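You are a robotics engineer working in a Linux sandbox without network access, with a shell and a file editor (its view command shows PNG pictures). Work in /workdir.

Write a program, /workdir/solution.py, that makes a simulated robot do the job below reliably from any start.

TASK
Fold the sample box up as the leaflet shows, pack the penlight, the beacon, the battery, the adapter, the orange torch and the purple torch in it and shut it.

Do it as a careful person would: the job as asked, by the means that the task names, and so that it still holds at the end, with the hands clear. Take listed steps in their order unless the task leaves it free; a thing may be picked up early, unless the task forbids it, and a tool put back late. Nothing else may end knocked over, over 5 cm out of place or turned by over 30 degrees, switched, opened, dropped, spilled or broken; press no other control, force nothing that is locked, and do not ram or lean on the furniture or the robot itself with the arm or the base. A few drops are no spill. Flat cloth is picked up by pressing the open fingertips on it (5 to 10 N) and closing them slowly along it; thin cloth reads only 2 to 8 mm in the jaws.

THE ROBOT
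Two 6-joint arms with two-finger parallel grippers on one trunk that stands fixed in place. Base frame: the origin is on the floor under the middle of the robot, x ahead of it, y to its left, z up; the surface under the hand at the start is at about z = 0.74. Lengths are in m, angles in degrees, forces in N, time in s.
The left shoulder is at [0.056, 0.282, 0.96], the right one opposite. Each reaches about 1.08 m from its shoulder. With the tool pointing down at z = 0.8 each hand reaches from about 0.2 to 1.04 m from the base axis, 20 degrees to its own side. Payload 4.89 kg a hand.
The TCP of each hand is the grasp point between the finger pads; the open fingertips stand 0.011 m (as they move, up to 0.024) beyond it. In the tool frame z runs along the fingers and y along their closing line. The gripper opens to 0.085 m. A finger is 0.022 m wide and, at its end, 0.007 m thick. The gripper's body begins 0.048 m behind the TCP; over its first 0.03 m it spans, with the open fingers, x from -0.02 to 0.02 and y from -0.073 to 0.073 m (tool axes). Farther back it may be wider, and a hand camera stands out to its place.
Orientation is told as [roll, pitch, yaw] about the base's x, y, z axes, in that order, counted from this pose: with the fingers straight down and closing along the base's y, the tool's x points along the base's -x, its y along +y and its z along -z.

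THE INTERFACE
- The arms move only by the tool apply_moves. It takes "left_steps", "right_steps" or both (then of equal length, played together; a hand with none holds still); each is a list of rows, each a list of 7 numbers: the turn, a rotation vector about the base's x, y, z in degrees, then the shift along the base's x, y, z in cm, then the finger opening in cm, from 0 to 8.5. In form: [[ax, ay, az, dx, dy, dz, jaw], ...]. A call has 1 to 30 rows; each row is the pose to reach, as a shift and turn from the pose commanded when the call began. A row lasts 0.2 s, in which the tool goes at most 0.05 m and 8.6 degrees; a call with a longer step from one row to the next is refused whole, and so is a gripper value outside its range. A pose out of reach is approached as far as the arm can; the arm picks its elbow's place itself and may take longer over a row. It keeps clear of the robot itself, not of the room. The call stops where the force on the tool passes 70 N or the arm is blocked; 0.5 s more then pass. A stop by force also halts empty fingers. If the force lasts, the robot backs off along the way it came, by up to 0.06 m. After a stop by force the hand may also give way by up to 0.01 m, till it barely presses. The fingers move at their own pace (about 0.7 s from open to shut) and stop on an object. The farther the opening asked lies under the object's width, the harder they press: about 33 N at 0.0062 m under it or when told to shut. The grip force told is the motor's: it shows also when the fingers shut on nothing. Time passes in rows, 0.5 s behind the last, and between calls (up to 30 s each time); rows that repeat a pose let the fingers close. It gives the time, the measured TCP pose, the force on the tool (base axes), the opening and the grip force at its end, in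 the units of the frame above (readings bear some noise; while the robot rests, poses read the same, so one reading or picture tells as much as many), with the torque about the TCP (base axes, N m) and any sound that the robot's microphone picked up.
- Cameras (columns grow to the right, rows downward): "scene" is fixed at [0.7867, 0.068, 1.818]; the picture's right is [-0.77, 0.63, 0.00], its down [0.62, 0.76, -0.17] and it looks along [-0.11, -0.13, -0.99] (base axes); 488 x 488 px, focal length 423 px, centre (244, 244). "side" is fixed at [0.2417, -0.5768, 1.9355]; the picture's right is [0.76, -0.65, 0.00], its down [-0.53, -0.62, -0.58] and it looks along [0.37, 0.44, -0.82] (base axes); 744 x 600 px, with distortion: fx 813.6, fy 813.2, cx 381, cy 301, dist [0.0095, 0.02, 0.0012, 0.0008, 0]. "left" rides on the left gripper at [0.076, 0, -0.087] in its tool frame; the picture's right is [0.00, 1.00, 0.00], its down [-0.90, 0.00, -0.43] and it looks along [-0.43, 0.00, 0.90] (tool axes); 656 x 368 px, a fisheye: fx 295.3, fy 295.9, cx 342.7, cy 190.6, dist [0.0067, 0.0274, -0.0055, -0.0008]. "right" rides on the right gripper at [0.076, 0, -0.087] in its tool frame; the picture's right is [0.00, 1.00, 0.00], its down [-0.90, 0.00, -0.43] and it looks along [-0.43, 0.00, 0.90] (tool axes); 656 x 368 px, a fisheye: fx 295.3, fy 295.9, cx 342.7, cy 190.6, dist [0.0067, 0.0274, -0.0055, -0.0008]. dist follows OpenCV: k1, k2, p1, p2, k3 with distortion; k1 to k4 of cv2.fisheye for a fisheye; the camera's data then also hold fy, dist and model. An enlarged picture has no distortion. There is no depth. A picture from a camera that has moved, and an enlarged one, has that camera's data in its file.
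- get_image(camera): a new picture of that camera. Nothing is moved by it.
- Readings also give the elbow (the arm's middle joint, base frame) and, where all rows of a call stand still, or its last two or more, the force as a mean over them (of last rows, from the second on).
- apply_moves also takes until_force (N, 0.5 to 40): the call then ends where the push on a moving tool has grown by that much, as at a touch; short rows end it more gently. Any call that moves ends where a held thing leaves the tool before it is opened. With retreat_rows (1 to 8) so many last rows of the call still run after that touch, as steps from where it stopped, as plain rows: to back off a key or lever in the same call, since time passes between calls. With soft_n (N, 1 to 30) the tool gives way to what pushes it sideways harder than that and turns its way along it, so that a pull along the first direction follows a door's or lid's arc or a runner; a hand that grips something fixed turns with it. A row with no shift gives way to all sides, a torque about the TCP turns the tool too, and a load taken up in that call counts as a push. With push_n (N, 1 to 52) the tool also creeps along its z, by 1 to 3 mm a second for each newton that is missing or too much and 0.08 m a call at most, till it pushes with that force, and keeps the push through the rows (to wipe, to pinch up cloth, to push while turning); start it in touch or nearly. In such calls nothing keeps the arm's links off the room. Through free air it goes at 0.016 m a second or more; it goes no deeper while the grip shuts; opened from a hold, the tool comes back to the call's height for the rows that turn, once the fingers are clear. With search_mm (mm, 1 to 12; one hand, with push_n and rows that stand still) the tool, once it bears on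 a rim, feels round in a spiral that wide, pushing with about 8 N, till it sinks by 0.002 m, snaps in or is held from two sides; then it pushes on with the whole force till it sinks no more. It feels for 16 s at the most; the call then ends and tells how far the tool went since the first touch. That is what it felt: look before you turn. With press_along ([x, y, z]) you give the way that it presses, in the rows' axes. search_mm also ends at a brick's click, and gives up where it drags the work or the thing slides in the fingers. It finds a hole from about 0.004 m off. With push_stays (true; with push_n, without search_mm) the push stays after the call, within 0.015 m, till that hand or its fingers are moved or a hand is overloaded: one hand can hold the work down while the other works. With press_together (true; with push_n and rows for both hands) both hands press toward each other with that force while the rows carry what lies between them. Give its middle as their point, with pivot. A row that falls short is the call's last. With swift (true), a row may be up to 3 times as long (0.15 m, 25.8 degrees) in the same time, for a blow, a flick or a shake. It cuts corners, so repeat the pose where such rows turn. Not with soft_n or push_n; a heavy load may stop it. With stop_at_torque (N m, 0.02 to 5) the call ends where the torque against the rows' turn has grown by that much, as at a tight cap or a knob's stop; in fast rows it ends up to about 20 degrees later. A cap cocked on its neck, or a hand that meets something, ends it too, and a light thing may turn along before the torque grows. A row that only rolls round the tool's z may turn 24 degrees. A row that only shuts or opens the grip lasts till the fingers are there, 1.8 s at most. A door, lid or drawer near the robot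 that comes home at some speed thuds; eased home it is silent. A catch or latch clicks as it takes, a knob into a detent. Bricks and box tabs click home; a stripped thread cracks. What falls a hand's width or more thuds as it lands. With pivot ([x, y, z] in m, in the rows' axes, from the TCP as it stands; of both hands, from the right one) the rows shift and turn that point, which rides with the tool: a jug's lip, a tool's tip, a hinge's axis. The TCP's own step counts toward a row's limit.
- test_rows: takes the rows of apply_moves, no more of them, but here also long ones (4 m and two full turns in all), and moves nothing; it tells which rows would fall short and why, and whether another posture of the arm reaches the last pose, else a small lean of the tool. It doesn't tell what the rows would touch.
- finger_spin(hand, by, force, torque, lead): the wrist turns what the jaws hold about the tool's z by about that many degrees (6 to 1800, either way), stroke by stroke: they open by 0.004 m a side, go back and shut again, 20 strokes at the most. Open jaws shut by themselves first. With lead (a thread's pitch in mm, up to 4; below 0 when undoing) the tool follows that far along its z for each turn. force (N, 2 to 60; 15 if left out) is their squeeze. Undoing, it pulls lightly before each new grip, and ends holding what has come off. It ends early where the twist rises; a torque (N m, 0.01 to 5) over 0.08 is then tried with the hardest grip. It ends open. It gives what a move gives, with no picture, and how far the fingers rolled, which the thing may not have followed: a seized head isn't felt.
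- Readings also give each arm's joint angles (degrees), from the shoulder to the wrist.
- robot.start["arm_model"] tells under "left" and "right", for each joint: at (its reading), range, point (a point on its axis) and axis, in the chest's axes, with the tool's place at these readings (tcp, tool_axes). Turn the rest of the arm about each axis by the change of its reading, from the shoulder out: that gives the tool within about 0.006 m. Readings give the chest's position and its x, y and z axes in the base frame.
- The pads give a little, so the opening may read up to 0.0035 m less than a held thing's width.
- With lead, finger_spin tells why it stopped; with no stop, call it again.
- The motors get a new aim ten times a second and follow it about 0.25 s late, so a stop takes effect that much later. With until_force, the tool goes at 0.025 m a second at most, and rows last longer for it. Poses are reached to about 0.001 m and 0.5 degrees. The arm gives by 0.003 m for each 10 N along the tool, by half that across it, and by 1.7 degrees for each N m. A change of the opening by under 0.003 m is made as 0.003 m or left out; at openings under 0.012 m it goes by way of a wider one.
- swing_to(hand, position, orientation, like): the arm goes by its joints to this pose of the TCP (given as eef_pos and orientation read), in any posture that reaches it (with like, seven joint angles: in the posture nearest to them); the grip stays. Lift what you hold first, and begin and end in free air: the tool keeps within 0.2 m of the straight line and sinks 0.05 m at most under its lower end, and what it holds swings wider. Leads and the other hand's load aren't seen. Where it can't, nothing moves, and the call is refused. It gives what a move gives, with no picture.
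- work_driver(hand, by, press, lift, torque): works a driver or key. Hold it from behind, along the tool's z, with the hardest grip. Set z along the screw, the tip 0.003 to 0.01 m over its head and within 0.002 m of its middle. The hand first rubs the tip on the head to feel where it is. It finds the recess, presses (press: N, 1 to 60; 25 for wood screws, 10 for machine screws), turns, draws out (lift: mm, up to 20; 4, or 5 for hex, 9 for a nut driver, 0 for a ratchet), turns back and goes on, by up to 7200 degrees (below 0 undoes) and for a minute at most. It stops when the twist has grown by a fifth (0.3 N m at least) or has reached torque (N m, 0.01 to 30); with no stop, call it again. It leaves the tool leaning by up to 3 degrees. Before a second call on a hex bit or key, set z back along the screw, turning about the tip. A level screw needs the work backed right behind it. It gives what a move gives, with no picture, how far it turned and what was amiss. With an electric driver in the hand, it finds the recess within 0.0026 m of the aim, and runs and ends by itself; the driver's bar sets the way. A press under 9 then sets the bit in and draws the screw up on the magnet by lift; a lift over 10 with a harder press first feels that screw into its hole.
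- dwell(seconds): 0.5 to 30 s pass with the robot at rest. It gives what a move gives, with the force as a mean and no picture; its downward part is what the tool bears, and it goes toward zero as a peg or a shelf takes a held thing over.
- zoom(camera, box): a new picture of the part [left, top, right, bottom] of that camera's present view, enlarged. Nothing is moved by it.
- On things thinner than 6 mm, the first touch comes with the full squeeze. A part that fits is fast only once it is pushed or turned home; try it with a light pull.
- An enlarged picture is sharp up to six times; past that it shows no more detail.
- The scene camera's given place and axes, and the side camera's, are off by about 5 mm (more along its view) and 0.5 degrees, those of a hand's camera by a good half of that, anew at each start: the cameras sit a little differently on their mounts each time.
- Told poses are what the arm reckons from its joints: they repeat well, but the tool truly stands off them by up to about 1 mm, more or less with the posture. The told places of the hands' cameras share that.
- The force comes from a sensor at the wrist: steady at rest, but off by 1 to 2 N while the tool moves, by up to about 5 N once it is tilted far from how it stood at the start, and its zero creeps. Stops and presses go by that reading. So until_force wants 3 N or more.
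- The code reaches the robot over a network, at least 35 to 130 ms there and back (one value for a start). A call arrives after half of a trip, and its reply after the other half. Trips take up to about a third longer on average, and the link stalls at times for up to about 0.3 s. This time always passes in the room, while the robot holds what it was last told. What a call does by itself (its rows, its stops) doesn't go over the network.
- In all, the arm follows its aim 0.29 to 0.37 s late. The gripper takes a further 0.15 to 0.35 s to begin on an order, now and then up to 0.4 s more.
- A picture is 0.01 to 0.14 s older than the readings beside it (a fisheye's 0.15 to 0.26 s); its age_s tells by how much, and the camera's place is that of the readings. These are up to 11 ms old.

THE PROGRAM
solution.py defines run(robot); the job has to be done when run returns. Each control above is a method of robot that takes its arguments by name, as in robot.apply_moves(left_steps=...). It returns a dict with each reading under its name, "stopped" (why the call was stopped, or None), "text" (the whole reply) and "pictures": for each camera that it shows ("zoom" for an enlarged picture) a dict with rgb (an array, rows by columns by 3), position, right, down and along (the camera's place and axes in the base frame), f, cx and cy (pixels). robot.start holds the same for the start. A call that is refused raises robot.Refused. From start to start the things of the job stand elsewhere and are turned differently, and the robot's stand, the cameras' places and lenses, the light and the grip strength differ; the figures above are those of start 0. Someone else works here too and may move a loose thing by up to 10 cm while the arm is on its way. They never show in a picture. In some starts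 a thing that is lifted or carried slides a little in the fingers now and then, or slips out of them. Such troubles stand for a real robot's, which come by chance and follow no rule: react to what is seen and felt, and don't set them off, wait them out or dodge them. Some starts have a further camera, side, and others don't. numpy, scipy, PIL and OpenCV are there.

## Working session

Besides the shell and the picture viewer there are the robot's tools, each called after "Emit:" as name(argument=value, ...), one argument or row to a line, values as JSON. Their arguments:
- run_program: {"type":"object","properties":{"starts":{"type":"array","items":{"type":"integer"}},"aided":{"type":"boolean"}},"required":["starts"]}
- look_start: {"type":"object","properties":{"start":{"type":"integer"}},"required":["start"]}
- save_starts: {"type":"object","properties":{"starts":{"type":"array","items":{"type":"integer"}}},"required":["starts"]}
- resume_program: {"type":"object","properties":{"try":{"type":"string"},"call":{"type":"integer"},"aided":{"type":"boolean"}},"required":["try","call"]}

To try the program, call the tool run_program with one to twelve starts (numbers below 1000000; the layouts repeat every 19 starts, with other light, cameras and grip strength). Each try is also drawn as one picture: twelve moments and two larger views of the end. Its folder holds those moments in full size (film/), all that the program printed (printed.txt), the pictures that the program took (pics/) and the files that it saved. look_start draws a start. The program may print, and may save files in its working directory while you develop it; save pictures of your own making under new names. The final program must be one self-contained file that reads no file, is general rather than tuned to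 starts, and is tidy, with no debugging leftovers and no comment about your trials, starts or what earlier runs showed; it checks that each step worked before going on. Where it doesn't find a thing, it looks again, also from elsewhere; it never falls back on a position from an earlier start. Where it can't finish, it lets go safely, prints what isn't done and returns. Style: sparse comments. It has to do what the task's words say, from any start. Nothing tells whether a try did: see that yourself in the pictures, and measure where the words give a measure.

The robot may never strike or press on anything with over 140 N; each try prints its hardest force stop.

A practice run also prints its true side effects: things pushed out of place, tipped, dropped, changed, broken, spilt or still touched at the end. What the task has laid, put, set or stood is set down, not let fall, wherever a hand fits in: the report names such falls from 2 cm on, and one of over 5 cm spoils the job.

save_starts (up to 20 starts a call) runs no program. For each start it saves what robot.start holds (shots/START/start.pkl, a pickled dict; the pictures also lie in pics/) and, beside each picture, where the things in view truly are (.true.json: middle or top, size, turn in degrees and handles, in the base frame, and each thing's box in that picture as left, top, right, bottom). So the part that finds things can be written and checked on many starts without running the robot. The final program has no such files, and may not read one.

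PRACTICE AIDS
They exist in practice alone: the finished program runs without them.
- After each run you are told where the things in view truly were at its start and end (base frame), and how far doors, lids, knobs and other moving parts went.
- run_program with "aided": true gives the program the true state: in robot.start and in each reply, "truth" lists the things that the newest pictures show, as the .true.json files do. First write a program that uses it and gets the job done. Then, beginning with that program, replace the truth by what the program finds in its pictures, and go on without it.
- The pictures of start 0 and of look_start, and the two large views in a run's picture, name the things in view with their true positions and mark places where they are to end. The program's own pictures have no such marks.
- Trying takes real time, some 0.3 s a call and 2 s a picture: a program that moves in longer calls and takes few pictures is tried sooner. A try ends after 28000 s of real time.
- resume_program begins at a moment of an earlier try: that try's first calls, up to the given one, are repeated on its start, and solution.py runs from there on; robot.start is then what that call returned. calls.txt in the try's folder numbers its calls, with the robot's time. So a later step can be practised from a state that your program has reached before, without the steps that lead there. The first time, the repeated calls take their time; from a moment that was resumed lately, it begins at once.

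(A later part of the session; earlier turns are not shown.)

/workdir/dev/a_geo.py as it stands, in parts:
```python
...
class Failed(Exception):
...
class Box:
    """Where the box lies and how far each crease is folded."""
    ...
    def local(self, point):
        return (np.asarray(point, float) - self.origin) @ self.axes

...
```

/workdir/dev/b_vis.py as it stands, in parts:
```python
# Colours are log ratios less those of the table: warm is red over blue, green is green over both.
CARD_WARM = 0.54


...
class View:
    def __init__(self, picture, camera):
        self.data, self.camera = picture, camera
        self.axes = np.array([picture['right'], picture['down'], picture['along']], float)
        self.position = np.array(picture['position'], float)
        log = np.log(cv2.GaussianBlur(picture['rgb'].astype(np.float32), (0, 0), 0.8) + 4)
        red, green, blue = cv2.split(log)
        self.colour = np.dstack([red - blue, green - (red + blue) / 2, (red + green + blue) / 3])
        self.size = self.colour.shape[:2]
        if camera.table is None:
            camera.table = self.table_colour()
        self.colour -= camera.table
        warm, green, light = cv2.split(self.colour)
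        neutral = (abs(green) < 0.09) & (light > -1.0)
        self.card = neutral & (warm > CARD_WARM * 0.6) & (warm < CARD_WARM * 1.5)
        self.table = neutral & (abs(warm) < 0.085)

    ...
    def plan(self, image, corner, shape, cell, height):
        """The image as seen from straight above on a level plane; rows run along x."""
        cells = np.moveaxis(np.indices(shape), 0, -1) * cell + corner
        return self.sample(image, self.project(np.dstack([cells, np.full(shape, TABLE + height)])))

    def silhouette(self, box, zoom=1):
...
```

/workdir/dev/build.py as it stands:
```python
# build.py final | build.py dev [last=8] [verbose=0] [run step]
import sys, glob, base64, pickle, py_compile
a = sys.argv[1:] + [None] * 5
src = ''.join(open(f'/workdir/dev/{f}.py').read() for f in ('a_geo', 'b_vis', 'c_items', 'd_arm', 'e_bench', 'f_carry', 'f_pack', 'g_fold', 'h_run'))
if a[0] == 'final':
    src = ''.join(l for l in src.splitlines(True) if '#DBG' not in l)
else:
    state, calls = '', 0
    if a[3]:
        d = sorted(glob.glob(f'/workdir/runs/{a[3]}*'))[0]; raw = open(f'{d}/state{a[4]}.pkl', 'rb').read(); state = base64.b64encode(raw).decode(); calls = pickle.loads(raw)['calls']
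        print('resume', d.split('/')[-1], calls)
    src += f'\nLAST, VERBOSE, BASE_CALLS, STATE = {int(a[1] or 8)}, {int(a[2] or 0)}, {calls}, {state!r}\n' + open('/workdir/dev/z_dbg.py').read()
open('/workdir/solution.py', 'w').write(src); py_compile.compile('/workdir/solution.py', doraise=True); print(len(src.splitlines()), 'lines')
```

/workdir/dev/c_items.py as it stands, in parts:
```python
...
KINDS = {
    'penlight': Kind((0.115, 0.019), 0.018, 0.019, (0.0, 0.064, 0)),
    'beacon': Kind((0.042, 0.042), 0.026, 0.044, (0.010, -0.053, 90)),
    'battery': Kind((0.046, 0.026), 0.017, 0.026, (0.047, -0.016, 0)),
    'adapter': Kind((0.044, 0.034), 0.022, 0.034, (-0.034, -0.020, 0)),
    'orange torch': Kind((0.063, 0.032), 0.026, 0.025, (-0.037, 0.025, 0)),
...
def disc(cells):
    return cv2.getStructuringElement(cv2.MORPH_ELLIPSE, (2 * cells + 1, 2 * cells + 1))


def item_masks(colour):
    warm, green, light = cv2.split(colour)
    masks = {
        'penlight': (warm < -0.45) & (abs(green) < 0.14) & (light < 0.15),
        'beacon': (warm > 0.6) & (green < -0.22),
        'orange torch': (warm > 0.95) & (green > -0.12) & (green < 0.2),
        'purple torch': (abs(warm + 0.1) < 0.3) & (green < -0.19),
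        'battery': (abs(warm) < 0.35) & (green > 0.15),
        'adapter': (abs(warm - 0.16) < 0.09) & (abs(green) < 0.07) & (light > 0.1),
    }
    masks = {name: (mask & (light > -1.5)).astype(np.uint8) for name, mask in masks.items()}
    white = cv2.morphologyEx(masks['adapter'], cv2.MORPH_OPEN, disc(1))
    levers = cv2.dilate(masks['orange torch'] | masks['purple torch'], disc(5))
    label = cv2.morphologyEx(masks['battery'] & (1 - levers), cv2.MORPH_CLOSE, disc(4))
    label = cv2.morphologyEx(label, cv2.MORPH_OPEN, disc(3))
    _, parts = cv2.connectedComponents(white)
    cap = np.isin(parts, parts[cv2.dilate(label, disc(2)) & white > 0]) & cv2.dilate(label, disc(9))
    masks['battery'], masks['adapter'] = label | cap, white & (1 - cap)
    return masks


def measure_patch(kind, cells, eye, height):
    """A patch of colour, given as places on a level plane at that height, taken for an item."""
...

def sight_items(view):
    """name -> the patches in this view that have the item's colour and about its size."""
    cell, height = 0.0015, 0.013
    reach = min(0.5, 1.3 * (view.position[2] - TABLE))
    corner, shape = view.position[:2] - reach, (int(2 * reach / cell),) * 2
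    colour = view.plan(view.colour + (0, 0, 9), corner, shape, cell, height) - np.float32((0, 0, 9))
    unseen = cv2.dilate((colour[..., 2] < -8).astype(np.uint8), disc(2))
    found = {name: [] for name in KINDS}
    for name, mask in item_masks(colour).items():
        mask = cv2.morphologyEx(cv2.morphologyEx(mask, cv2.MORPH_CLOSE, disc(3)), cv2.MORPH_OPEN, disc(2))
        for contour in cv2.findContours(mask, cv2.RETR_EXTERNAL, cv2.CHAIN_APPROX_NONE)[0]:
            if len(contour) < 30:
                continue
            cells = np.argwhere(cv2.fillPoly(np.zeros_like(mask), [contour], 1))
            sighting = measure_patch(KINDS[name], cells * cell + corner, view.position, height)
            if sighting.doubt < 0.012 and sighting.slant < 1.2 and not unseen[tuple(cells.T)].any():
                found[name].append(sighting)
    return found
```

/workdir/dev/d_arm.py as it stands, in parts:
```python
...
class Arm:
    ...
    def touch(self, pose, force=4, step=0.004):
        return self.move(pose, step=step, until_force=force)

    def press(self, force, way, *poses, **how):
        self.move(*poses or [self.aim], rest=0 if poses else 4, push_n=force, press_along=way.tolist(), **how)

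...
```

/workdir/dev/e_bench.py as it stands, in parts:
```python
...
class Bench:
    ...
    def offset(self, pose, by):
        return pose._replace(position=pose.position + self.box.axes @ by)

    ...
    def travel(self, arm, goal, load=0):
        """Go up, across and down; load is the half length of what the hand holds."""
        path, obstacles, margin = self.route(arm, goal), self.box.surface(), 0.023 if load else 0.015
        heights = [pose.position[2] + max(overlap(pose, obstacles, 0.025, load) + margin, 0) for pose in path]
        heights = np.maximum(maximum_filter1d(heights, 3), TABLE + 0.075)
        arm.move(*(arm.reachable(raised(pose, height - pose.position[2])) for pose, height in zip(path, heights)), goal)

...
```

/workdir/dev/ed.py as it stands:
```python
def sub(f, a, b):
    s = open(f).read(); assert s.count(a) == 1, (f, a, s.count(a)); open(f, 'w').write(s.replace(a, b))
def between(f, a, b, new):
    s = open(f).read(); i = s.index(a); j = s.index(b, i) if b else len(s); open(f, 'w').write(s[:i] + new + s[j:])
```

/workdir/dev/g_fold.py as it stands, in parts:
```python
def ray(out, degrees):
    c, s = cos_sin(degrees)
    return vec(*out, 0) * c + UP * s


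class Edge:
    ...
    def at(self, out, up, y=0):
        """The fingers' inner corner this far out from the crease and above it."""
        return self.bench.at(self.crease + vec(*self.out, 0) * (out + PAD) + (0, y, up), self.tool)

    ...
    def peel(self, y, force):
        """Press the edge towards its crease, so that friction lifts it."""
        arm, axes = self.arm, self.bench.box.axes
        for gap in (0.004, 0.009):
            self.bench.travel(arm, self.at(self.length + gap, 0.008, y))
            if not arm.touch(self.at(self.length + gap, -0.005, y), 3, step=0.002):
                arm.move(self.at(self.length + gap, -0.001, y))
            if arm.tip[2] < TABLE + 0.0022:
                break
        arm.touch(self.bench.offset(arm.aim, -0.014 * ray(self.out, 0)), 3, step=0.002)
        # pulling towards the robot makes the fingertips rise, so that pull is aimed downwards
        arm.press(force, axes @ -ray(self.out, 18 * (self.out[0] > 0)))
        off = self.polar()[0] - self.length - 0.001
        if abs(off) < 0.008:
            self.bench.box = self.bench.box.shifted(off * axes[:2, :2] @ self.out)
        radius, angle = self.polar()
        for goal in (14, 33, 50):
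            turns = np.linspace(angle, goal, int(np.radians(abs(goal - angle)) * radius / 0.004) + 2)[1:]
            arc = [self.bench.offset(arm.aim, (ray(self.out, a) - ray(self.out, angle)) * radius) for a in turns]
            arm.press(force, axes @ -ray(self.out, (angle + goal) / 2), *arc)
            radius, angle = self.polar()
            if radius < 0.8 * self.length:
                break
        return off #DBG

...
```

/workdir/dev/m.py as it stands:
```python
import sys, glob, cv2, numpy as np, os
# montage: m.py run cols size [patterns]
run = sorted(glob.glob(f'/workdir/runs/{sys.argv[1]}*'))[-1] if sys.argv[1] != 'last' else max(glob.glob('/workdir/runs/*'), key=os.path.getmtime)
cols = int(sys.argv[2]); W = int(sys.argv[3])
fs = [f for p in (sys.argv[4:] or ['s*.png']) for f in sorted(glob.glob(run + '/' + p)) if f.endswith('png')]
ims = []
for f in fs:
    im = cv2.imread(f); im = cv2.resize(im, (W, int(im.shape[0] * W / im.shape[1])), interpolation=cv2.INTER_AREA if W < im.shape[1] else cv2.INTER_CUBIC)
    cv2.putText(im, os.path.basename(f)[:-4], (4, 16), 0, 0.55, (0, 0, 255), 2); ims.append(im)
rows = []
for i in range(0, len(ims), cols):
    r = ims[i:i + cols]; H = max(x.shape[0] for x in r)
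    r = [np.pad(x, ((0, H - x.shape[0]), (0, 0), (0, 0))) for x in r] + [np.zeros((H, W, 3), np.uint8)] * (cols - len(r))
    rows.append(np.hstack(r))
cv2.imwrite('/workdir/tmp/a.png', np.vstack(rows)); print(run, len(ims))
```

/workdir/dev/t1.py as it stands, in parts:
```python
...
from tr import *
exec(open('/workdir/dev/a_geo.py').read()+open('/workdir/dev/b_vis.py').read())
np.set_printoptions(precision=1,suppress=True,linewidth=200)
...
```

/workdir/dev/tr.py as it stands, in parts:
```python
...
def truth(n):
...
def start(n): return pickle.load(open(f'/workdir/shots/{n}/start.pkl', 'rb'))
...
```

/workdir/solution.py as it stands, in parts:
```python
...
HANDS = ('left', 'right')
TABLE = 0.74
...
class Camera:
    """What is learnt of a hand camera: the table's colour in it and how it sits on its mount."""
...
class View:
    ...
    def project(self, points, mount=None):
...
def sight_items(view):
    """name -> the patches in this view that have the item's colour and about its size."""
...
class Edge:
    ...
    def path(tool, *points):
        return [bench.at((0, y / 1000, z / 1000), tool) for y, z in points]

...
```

```bash
cd /workdir/dev; cat > t10.py <<'EOF'
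import sys, glob, json, pickle; sys.path.insert(0,'/workdir')
import solution; solution.P=lambda *a,**k:None
from solution import *
def load(run, state):
    st=pickle.load(open(f'/workdir/runs/{run}/state{state}.pkl','rb')); cams={}
    for h,(aim,t,m) in zip(HANDS,st['arms']): c=cams[h]=Camera(); c.table,c.mount=t,m
    return st,cams
def view(f,cams):
    d=json.load(open(f[:-4]+'.json')); d['rgb']=cv2.imread(f)[...,::-1].copy()
    return View(d,cams[f[:-4].split('_')[-1]])
if __name__=='__main__':
    run=sys.argv[1]; st,cams=load(run,7); p=np.array([*map(float,sys.argv[2:4]),TABLE+0.02]); lo,hi=map(int,sys.argv[4:6]); ims=[]
    for f in sorted(glob.glob(f'/workdir/runs/{run}/pics/*t.png')):
        n=int(f.split('/')[-1][:3])
        if not lo<=n<=hi: continue
        v=view(f,cams); px=v.project(p[None])[0]
        if not(20<px[0]<636 and 20<px[1]<348): continue
        c=v.colour[int(px[1]),int(px[0])]; s=sight_items(v)['adapter']
        print(f.split('/')[-1], px.round(), np.round(c*100), v.data['rgb'][int(px[1]),int(px[0])], [(np.round(x.centre*1e3),round(x.doubt*1e3,1)) for x in s], 'table', np.round(np.median(v.colour[v.table],0)*100))
EOF
python3 t10.py 052_start6 0.835 -0.398 0 440 | grep -v "^[12]"; cd ..; python3 dev/m.py 052_start6 2 500 'pics/33[5-9]_*' 'pics/34[0-3]_r*' 'pics/36[0-9]_r*'
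```

```text
000_left.png [ 86. 271.] [13. -1. 34.] [219 222 212] [] table [ 0. -0. -0.]
000_right.png [323. 252.] [26. -4. 27.] [252 252 251] [(array([ 833., -401.]), 0.0)] table [ 0.  0. -6.]
007_right.png [326. 151.] [24. -3. 27.] [252 255 255] [(array([ 830., -401.]), np.float64(1.9))] table [  1.   0. -10.]
011_right.png [ 68. 138.] [17. -1. 24.] [232 251 253] [] table [  0.   0. -12.]
031_right.png [135. 127.] [16. -1. 23.] [227 247 251] [(array([ 951., -213.]), 0.0), (array([ 831., -406.]), np.float64(0.4))] table [  0.   0. -15.]
084_right.png [119. 118.] [19. -0. 25.] [235 254 252] [(array([ 949., -211.]), 0.0), (array([ 831., -407.]), 0.0)] table [  0.   0. -13.]
305_right.png [328. 145.] [16. -1. 22.] [229 247 251] [(array([ 829., -400.]), np.float64(0.6))] table [  1.   0. -17.]
314_left.png [ 80. 115.] [17. -1. 24.] [217 217 202] [(array([ 831., -409.]), 0.0)] table [  1.  -0. -14.]
317_left.png [46. 71.] [16. -1. 22.] [214 215 200] [] table [  1.  -0. -15.]
328_right.png [328. 145.] [18. -0. 24.] [235 255 255] [(array([ 829., -400.]), np.float64(0.4))] table [  1.   0. -14.]
335_left.png [ 81. 116.] [16. -1. 21.] [212 213 200] [(array([ 831., -410.]), np.float64(0.4))] table [  1.  -0. -17.]
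339_left.png [46. 70.] [16. -1. 21.] [212 212 198] [] table [  1.  -0. -16.]
343_right.png [343. 163.] [22. -3. 27.] [246 254 254] [(array([ 831., -402.]), np.float64(5.3))] table [ 1.  0. -9.]
347_left.png [ 31. 249.] [14. -1. 24.] [210 211 200] [] table [ 0. -0. -3.]
351_right.png [344. 285.] [26. -4. 28.] [255 255 255] [] table [0. 0. 1.]
355_left.png [105. 264.] [15. -2. 11.] [202 199 191] [] table [  0.  -0. -22.]
360_right.png [182. 275.] [26. -4. 28.] [255 255 255] [] table [ 0. -0. -3.]
368_right.png [344. 187.] [23. -3. 27.] [247 255 255] [(array([ 830., -400.]), 0.0)] table [ 0.  0. -6.]
372_left.png [ 72. 186.] [16. -0. 10.] [191 191 179] [] table [  0.  -0. -17.]
376_right.png [154. 188.] [20. -1. 26.] [240 255 255] [(array([ 831., -408.]), np.float64(0.5))] table [  0.   0. -13.]
387_right.png [328. 145.] [17. -0. 25.] [234 255 255] [(array([ 829., -400.]), np.float64(0.4))] table [  0.   0. -16.]
390_right.png [ 83. 118.] [19. -1. 25.] [239 254 255] [(array([ 832., -408.]), 0.0)] table [  0.   0. -12.]
393_right.png [47. 74.] [24. -3. 27.] [251 255 255] [] table [  0.   0. -14.]
396_right.png [339. 165.] [23. -3. 27.] [250 255 255] [(array([ 830., -402.]), np.float64(3.9))] table [  1.   0. -10.]
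404_right.png [344. 165.] [ -0.  -0. -14.] [141 168 185] [] table [ 1.  0. -9.]
409_left.png [ 31. 250.] [  2.  -0. -23.] [124 137 136] [] table [ 0. -0. -3.]
413_right.png [344. 284.] [-0. -0. -0.] [166 198 217] [(array([ 781., -373.]), 0.0)] table [ 0.  0. -7.]
416_right.png [288. 202.] [  1.   1. -23.] [132 158 169] [(array([ 777., -376.]), np.float64(4.2))] table [ 1.  0. -9.]
424_right.png [ 48. 199.] [ 0.  0. -8.] [155 185 200] [] table [  0.  -0. -18.]
431_right.png [ 83. 116.] [ 1.  1. -9.] [152 180 195] [(array([ 695., -143.]), np.float64(5.7))] table [ 0.  0. -7.]
434_right.png [49. 71.] [-0. -0. -5.] [157 188 205] [] table [  0.   0. -12.]
438_right.png [424. 321.] [  10.   -1. -128.] [45 51 53] [] table [ 0.  0. -2.]
/workdir/runs/052_start6 5
```

```bash
cd /workdir/dev; for s in 0 4 5 6 9 13 15; do echo "s$s: $(python3 lg.py 052_start$s 2 2 | grep -E 'push' | head -10 | sed -E 's/.* f (\[[^]]*\]).*push_stays.*/H\1/; s/.* o \[/[/' | grep -v tip | tr '\n' ' ')"; done; sed -n '/^ *13[0-9]/p;/^ *12[5-9]/p' ../runs/052_start10/calls.txt | cut -c1-200 | head -3; tail -14 ../runs/052_start10/calls.txt | cut -c1-260 | head -5; ls ../runs/052_start10/film
```

```text
s0: H[-2.8 1.6 41.7] [-0.7 1.1 40.4] [1.1 1. 39.7] [3.5 -1.5 40.4] [2.8 -1.5 41.3] [-1.4 1.9 42.7] [-2.6 2.1 43.2] [-2.4 0.3 42.6] [-2.1 0.4 42.4] 
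s4: H[-2.8 1.9 42. ] [-1.3 1.3 40.9] [0.4 -0.7 40.5] [3.1 -0.2 40.2] [3. -0.6 40.2] [-1.8 0.9 43.7] [-2.8 1.2 43.9] [-2.5 0.6 43.6] [-1.8 0.3 43.5] 
s5: H[-3.9 -0.3 39.8] [-2.2 -0.4 40.5] [-0.4 -0.4 39.9] [2. -1.5 40.9] [2.1 -1.4 40.5] [-1.9 -1. 43.2] [-4.2 -0.7 43.7] [-3.5 -0.7 43. ] [-3.7 -0.6 42.8] 
s6: H[-3. 3.7 40.9] [-2.4 3.3 41.7] [-0.5 1.9 41.2] [0.3 1.6 40.4] [0.5 1.1 40.3] [-2. 2.2 42. ] [-3.3 2.4 42.1] [-2.9 2. 41.6] [-2.7 1.9 41.5] 
s9: H[-2.7 -2. 41.5] [-1.8 -1.9 41.4] [0.7 -1.5 40.8] [2.3 -1.1 40.3] [1.7 -1.5 40.5] [-2.6 -1. 43.2] [-4.1 -0.8 43.8] [-4.2 -0.8 43.4] [-3.1 -1.9 42.9] 
s13: H[-2.4 -0.8 40.1] [-1.1 -0.4 40.8] [0.9 -0.3 39.9] [1.6 0.3 39.6] [1.8 -1.2 41.5] [-2.7 0.3 43.8] [-3.1 0.6 42.7] [-3.9 -0.2 41.8] [-3.8 0.1 41.6] 
s15: H[-3.9 2.8 41. ] [-1.6 2.1 39.6] [0.9 1. 40.8] [2.1 0.7 41.1] [2.6 0.3 41.1] [-1.4 3. 42.6] [-3.4 2.8 42.6] [-3.3 2.8 42.2] [-2.6 2.6 42. ] 
125 234.1 s dwell
126 234.2 s get_image
127 235.4 s dwell
115 214.5 s apply_moves
116 216.5 s apply_moves
117 217.9 s apply_moves
118 219.2 s apply_moves
119 220.3 s dwell
00_0s.png
01_21s.png
02_36s.png
03_56s.png
04_76s.png
05_88s.png
06_107s.png
07_122s.png
08_148s.png
09_182s.png
10_205s.png
11_236s.png
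```

```bash
cd /workdir/dev; python3 lg.py 048_start12 2 2 | cut -c1-150 | tail -12; cat > ../solution.py <<'EOF'
import numpy as np
def run(robot):
    c, s = np.cos(np.radians(-10.7)), np.sin(np.radians(-10.7))
    print(robot.start['left_joint angles'], robot.start['right_joint angles'])
    robot.get_image(camera='scene')
    for n in (21, 21, 21):
        r = robot.apply_moves(right_steps=[[0] * 7] * 5, push_n=n, press_along=[c, s, 0])
        print(r['stopped'], *[np.round(r[h + k], 4) for h in ('left', 'right') for k in ('_contact_force', '_eef_pos')])
        if r['stopped']: print(r['text']); break
    robot.get_image(camera='scene')
EOF
```

```text
[103 168s] r 14 tip [-0.8 7.8 17.9] f [-1. 0.2 0.2] j30
[104 169s] r 6 tip [-0.8 8.2 8.4] f [-0.8 0.2 1.2] j30 until_force
[105 171s] r 5 tip [1.1 8.1 7.3] f [-8.7 2.6 47.6] j34 push push_stays
[106 174s] l 8 tip [19.5 -122.4 139.8] f [-0.5 -0.2 0.6]
[108 175s] locate [737.7 65.6 175.1] err [-0.4 -0.6] m193 c2
[109 178s] l 8 tip [-150.9 -5.3 8.7] f [0.2 -0.4 0.7]
[110 180s] l 7 tip [-150.3 -5.8 1.5] f [0. 0.3 1. ] until_force
[111 181s] STOP  5 (right hand): the force on the tool passed its limit at 70 N 
[111 181s] l 5 tip [-141.9 -6.3 1.7] f [1.5 0.2 1.9] push
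[111 181s] FAILED the left arm stopped:  5 (right hand): the force on the tool passed its limit at 70 N 
[112 184s] l 5 tip [-143.9 -4.8 101.2] f [0.2 -0.1 -0.5]
[113 186s] r 5 tip [3.4 9. 105.9] f [-0.4 -0.1 0.2] j30
```

Emit:
resume_program(
  try="052_start10",
  call=117,
  aided=true,
)

```text
start 10: the program ran to its end; ended at 224 s after 5 calls; force stops 0; side effects: sample box is still touched; sample box left side is still touched; picture: runs/053_start10/film.png
truly, at the start (base frame, m): sample box middle [0.75, -0.064, 0.741], turned -11.0 degrees; penlight middle [0.787, 0.436, 0.749], turned 111.0 degrees; sample box inside top [0.75, -0.063, 0.743], turned -11.0 degrees; beacon middle [0.677, 0.442, 0.753], turned -161.0 degrees; battery middle [0.908, 0.336, 0.748], turned 71.0 degrees; adapter middle [0.953, 0.0, 0.751], turned -143.0 degrees; torch middle [0.6, -0.267, 0.751], turned -11.0 degrees; torch middle [0.71, -0.289, 0.751], turned -16.0 degrees; sample box left front ear middle [0.619, -0.159, 0.741], turned to -0.0 degrees (shut 90.0, open 0.0); sample box inner wall middle [0.718, -0.233, 0.741], turned to 0.0 degrees (shut 90.0, open 0.0); sample box wall top middle [0.723, -0.206, 0.741], turned to -0.0 degrees (shut 90.0, open 0.0); sample box front wall middle [0.728, -0.179, 0.741], turned to -0.0 degrees (shut 90.0, open 0.0); sample box left side middle [0.641, -0.044, 0.741], turned to 0.0 degrees (shut 90.0, open 0.0); sample box right front ear middle [0.837, -0.2, 0.741], turned to -0.0 degrees (shut 90.0, open 0.0); sample box right side middle [0.859, -0.085, 0.741], turned to 0.0 degrees (shut 90.0, open 0.0); sample box lid flap middle [0.812, 0.264, 0.741], turned to 0.0 degrees (shut 90.0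, open 0.0)
truly, at the end (base frame, m): sample box middle [0.723, -0.053, 0.741], turned -11.0 degrees; penlight middle [0.787, 0.436, 0.749], turned 111.0 degrees; sample box inside top [0.723, -0.051, 0.743], turned -11.0 degrees; beacon middle [0.677, 0.442, 0.753], turned -161.0 degrees; battery middle [0.908, 0.336, 0.748], turned 71.0 degrees; adapter middle [0.94, 0.243, 0.751], turned -143.0 degrees; torch middle [0.6, -0.267, 0.751], turned -11.0 degrees; torch middle [0.703, -0.32, 0.751], turned -14.0 degrees; sample box left side middle [0.614, -0.032, 0.741], turned to 0.1 degrees (shut 90.0, open 0.0); sample box back wall middle [0.745, 0.061, 0.741], turned to 0.1 degrees (shut 90.0, open 0.0); sample box right side middle [0.832, -0.074, 0.742], turned to 0.3 degrees (shut 90.0, open 0.0); sample box left front ear middle [0.592, -0.147, 0.742], turned to -0.0 degrees (shut 90.0, open 0.0); sample box left back ear middle [0.635, 0.082, 0.742], turned to 0.2 degrees (shut 90.0, open 0.0); sample box front wall middle [0.701, -0.167, 0.742], turned to 0.1 degrees (shut 90.0, open 0.0); sample box right back ear middle [0.853, 0.04, 0.742], turned to 0.2 degrees (shut 90.0, open 0.0); sample box wall top middle [0.696, -0.194, 0.742], turned to -0.0 degrees (shut 90.0, open 0.0)
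truly, parts that move: sample box left front ear turns from 90 (shut) to 0 (open) degrees: -0 at the start, -0 to -0 on the way, -0 at the end; sample box inner wall turns from 90 (shut) to 0 (open) degrees: 0 at the start, 0 to 0 on the way, -0 at the end; sample box wall top turns from 90 (shut) to 0 (open) degrees: -0 at the start, -0 to -0 on the way, -0 at the end; sample box front wall turns from 90 (shut) to 0 (open) degrees: -0 at the start, -0 to 0.1 on the way, 0.1 at the end; sample box left side turns from 90 (shut) to 0 (open) degrees: 0 at the start, 0 to 0.2 on the way, 0.1 at the end; sample box right front ear turns from 90 (shut) to 0 (open) degrees: -0 at the start, -0 to -0 on the way, -0 at the end; sample box right side turns from 90 (shut) to 0 (open) degrees: 0 at the start, 0 to 0.3 on the way, 0.3 at the end; sample box lid flap turns from 90 (shut) to 0 (open) degrees: 0 at the start, 0 to 0 on the way, 0 at the end
[16.9, 53.4, 0.0, 73.5, 130.6, 63.7, -83.1] [25.0, 38.6, 0.0, 98.4, 136.9, 90.1, 35.6]
None [-0.9 -1.9 41.2] [ 0.7247 -0.0346  0.7684] [-20.    3.    4.3] [ 0.5783 -0.0321  0.7645]
None [-0.1 -2.3 41.1] [ 0.7249 -0.0346  0.7683] [-20.1   3.    4.5] [ 0.5786 -0.0322  0.7645]
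None [ 1.  -1.1 40.7] [ 0.725  -0.0346  0.7683] [-20.3   2.7   4.7] [ 0.5788 -0.0322  0.7645]
```

```bash
cd /workdir/dev
python3 - <<'EOF'
from ed import *
sub('g_fold.py', '''        arm.touch(self.bench.offset(arm.aim, -0.014 * ray(self.out, 0)), 3, step=0.002)
        # pulling towards the robot makes the fingertips rise, so that pull is aimed downwards
        arm.press(force, axes @ -ray(self.out, 18 * (self.out[0] > 0)))
''', '''        if arm.tip[2] > TABLE + 0.008:
            raise Failed('something lies in the way of the fingers')
        arm.touch(self.bench.offset(arm.aim, -0.014 * ray(self.out, 0)), 5, step=0.002)
        # pulling towards the robot makes the fingertips rise, so that pull is aimed downwards
        for level in sorted({8, force}):
            arm.press(level, axes @ -ray(self.out, 18 * (self.out[0] > 0)))
''')
sub('g_fold.py', '''            self.bench.travel(arm, self.at(self.length + gap, 0.008, y))
            if not arm.touch(''', '''            self.bench.travel(arm, self.at(self.length + gap, 0.035, y))
            if not arm.touch(self.at(self.length + gap, 0.008, y), 6) and not arm.touch(''')
sub('b_vis.py', "        self.colour -= camera.table\n", "        self.colour -= camera.table\n        self.colour[picture['rgb'].min(-1) > 235] = WHITE\n")
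sub('b_vis.py', "CARD_WARM = 0.54\n", "CARD_WARM, WHITE = 0.54, (0.16, 0, 0.3)\n")
between('c_items.py', 'def sight_items(view):', None, '''def sight_items(view, box):
    """name -> the patches that have the item's colour and about its size, and lie on the table or the box."""
    cell, height = 0.0015, 0.013
    reach = min(0.5, 1.3 * (view.position[2] - TABLE))
    corner, shape = view.position[:2] - reach, (int(2 * reach / cell),) * 2
    colour = view.plan(view.colour + (0, 0, 9), corner, shape, cell, height) - np.float32((0, 0, 9))
    ground = view.plan(view.table | view.card & (view.silhouette(box) > 0), corner, shape, cell, height)
    unseen = cv2.dilate((colour[..., 2] < -8).astype(np.uint8), disc(2))
    found = {name: [] for name in KINDS}
    for name, mask in item_masks(colour).items():
        mask = cv2.morphologyEx(cv2.morphologyEx(mask, cv2.MORPH_CLOSE, disc(3)), cv2.MORPH_OPEN, disc(2))
        for contour in cv2.findContours(mask, cv2.RETR_EXTERNAL, cv2.CHAIN_APPROX_NONE)[0]:
            if len(contour) < 30:
                continue
            patch = cv2.fillPoly(np.zeros_like(mask), [contour], 1)
            sighting = measure_patch(KINDS[name], np.argwhere(patch) * cell + corner, view.position, height)
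            if sighting.doubt < 0.014 and sighting.slant < 1.2 and not (unseen & patch).any():
                rim = cv2.dilate(patch, disc(9)) > cv2.dilate(patch, disc(5))
                sight_items.ring[sighting.slant] = ground[rim].mean() #DBG
                if ground[rim].mean() > 0.0:
                    found[name].append(sighting)
    return found
sight_items.ring = {} #DBG
''')
sub('c_items.py', "(abs(warm - 0.16) < 0.09)", "(abs(warm - WHITE[0]) < 0.09)")
EOF
cat tr.py | head -25; python3 build.py dev 8 1; cat > t11.py <<'EOF'
from t10 import *
import tr, collections
T, F = collections.defaultdict(list), collections.defaultdict(list)
for run in sorted(glob.glob('/workdir/runs/052*')+glob.glob('/workdir/runs/049*')):
    run = run.split('/')[-1]; n = int(run.split('start')[1]); st, cams = load(run, 1); box = Box(*st['box'][0], {})
    things = {}
    for f in glob.glob(f'/workdir/shots/{n}/pics/*.true.json') + glob.glob(f'/workdir/shots/{n}/*.true.json'):
        d = json.load(open(f)); d = d if isinstance(d, list) else d.get('things', d)
        for t in d: things[t['name'], tuple(t.get('centre', t.get('top', (0,0,0))))] = 1
    for f in sorted(glob.glob(f'/workdir/runs/{run}/pics/*t.png'))[:8]:
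        for name, ss in sight_items(view(f, cams), box).items():
            for s in ss:
                true = any(k == name.split()[-1] and np.linalg.norm(s.centre - c[:2]) < 0.03 for k, c in things)
                (T if true else F)[name].append((round(float(sight_items.ring[s.slant]), 2), round(s.doubt * 1e3), n, *np.round(s.centre, 2).tolist()))
for name in KINDS:
    r = np.array([t[0] for t in T[name]]); print(name, len(r), np.percentile(r, (0, 5, 20, 50)).round(2) * 100, 'false:', len(F[name]), [f for f in sorted(F[name])[::-1] if f[0] > 0.3 and f[3] > 0 and f[4] > -0.55][:6], 'kit', sum(f[4] < -0.55 for f in F[name]))
EOF
python3 t11.py
```

```text
import json, glob, pickle, numpy as np
def truth(n):
    T = {}
    for f in sorted(glob.glob(f'/workdir/shots/{n}/pics/*.true.json')):
        t = json.load(open(f)); t = t if isinstance(t, list) else t.get('things', t)
        for x in t:
            k = x['name'].replace('sample box ', '')
            if k == 'torch':
                k = 'torch' if 'torch' not in T or T['torch']['centre'] == x['centre'] else 'torch2'
            T[k] = x
    c = np.array(T['sample box']['centre']); yaw = T['sample box']['yaw']
    ys = {'lid flap': .334, 'lid': .227, 'back wall': .116, 'sample box': 0, 'front wall': -.116, 'inner wall': -.17}
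    ks = sorted((k for k in ys if k in T), key=ys.get)
    if ys[ks[-1]] - ys[ks[0]] > .15:
        d = np.array(T[ks[-1]]['centre']) - np.array(T[ks[0]]['centre']); yaw = np.degrees(np.arctan2(d[1], d[0])) - 90
    T['pose'] = (c[0], c[1], yaw)
    return T
def start(n): return pickle.load(open(f'/workdir/shots/{n}/start.pkl', 'rb'))
def pic(f):
    import cv2
    d = json.load(open(f[:-4] + '.json')); d['rgb'] = cv2.imread(f)[..., ::-1].copy(); return d
def pics(run, pat='*'):
    return [(f.split('/')[-1][:-4], pic(f)) for f in sorted(glob.glob(f'/workdir/runs/{run}*/pics/{pat}.png')) if 'left' in f or 'right' in f]
def load(*mods):
    return ''.join(open(f'/workdir/dev/{f}.py').read() for f in mods or ('a_geo', 'b_vis', 'c_items', 'd_arm'))
1450 lines
penlight 17 [ 84.  90.  96. 100.] false: 0 [] kit 0
beacon 23 [ 62.  90.  97. 100.] false: 11 [] kit 11
battery 23 [ 86.  98. 100. 100.] false: 0 [] kit 0
adapter 18 [57. 59. 81. 95.] false: 0 [] kit 0
orange torch 27 [ 82.  85.  90. 100.] false: 0 [] kit 0
purple torch 25 [ 68.  87.  97. 100.] false: 0 [] kit 0
```

```bash
cd /workdir/dev; cat > t11.py <<'EOF'
from t10 import *
import tr, collections
F = collections.defaultdict(list)
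for run in ('052_start6', '052_start15', '052_start4', '052_start13'):
    n = int(run.split('start')[1]); st, cams = load(run, 7); box = Box(*st['box'][0], st['box'][1]); T = tr.truth(n)
    for f in sorted(glob.glob(f'/workdir/runs/{run}/pics/*t.png'))[8:60]:
        for name, ss in sight_items(view(f, cams), box).items():
            for s in ss:
                near = any(k.startswith(name.split()[-1]) and np.linalg.norm(s.centre - v['centre'][:2]) < 0.03 for k, v in T.items())
                if not near and max(abs(box.local((*s.centre, TABLE)))) > 0.1 and s.centre[1] > -0.55: F[n, name, tuple(np.round(s.centre * 20) * 50)].append((round(float(sight_items.ring[s.slant]), 2), round(s.doubt * 1e3)))
for k, v in F.items(): print(k[:2], np.array(k[2]), len(v), max(v))
EOF
python3 t11.py; cd ..; python3 - <<'EOF'
import cv2, glob, json, numpy as np, sys
sys.path.insert(0,'/workdir/dev')
from t10 import *
st,cams=load('052_start6',7); ims=[]
for p in ((1.005,.156),(.881,.093),(.616,-.428),(.786,.272)):
    best=sorted(glob.glob('/workdir/runs/052_start6/pics/[0-3]*t.png'),key=lambda f:np.linalg.norm(np.array(json.load(open(f[:-4]+'.json'))['position'])-(*p,.75)))
    for f in best[:2]:
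        v=view(f,cams); x,y=v.project(np.array([[*p,.752]]))[0].astype(int); im=cv2.getRectSubPix(cv2.imread(f),(100,100),(float(x),float(y))); ims.append(cv2.resize(im,(220,220),interpolation=cv2.INTER_CUBIC))
cv2.imwrite('/workdir/tmp/a.png',np.vstack([np.hstack(ims[:4]),np.hstack(ims[4:])]))
EOF
```

```text
(6, 'adapter') [ 950. -200.] 2 (0.2, 0)
(6, 'adapter') [950. -50.] 1 (0.02, 14)
(6, 'adapter') [ 750. -350.] 1 (1.0, 0)
(4, 'adapter') [ 850. -250.] 2 (0.51, 0)
(4, 'battery') [950. 350.] 1 (1.0, 0)
(13, 'beacon') [850.  50.] 2 (0.87, 0)
(13, 'beacon') [900. 300.] 6 (1.0, 1)
```

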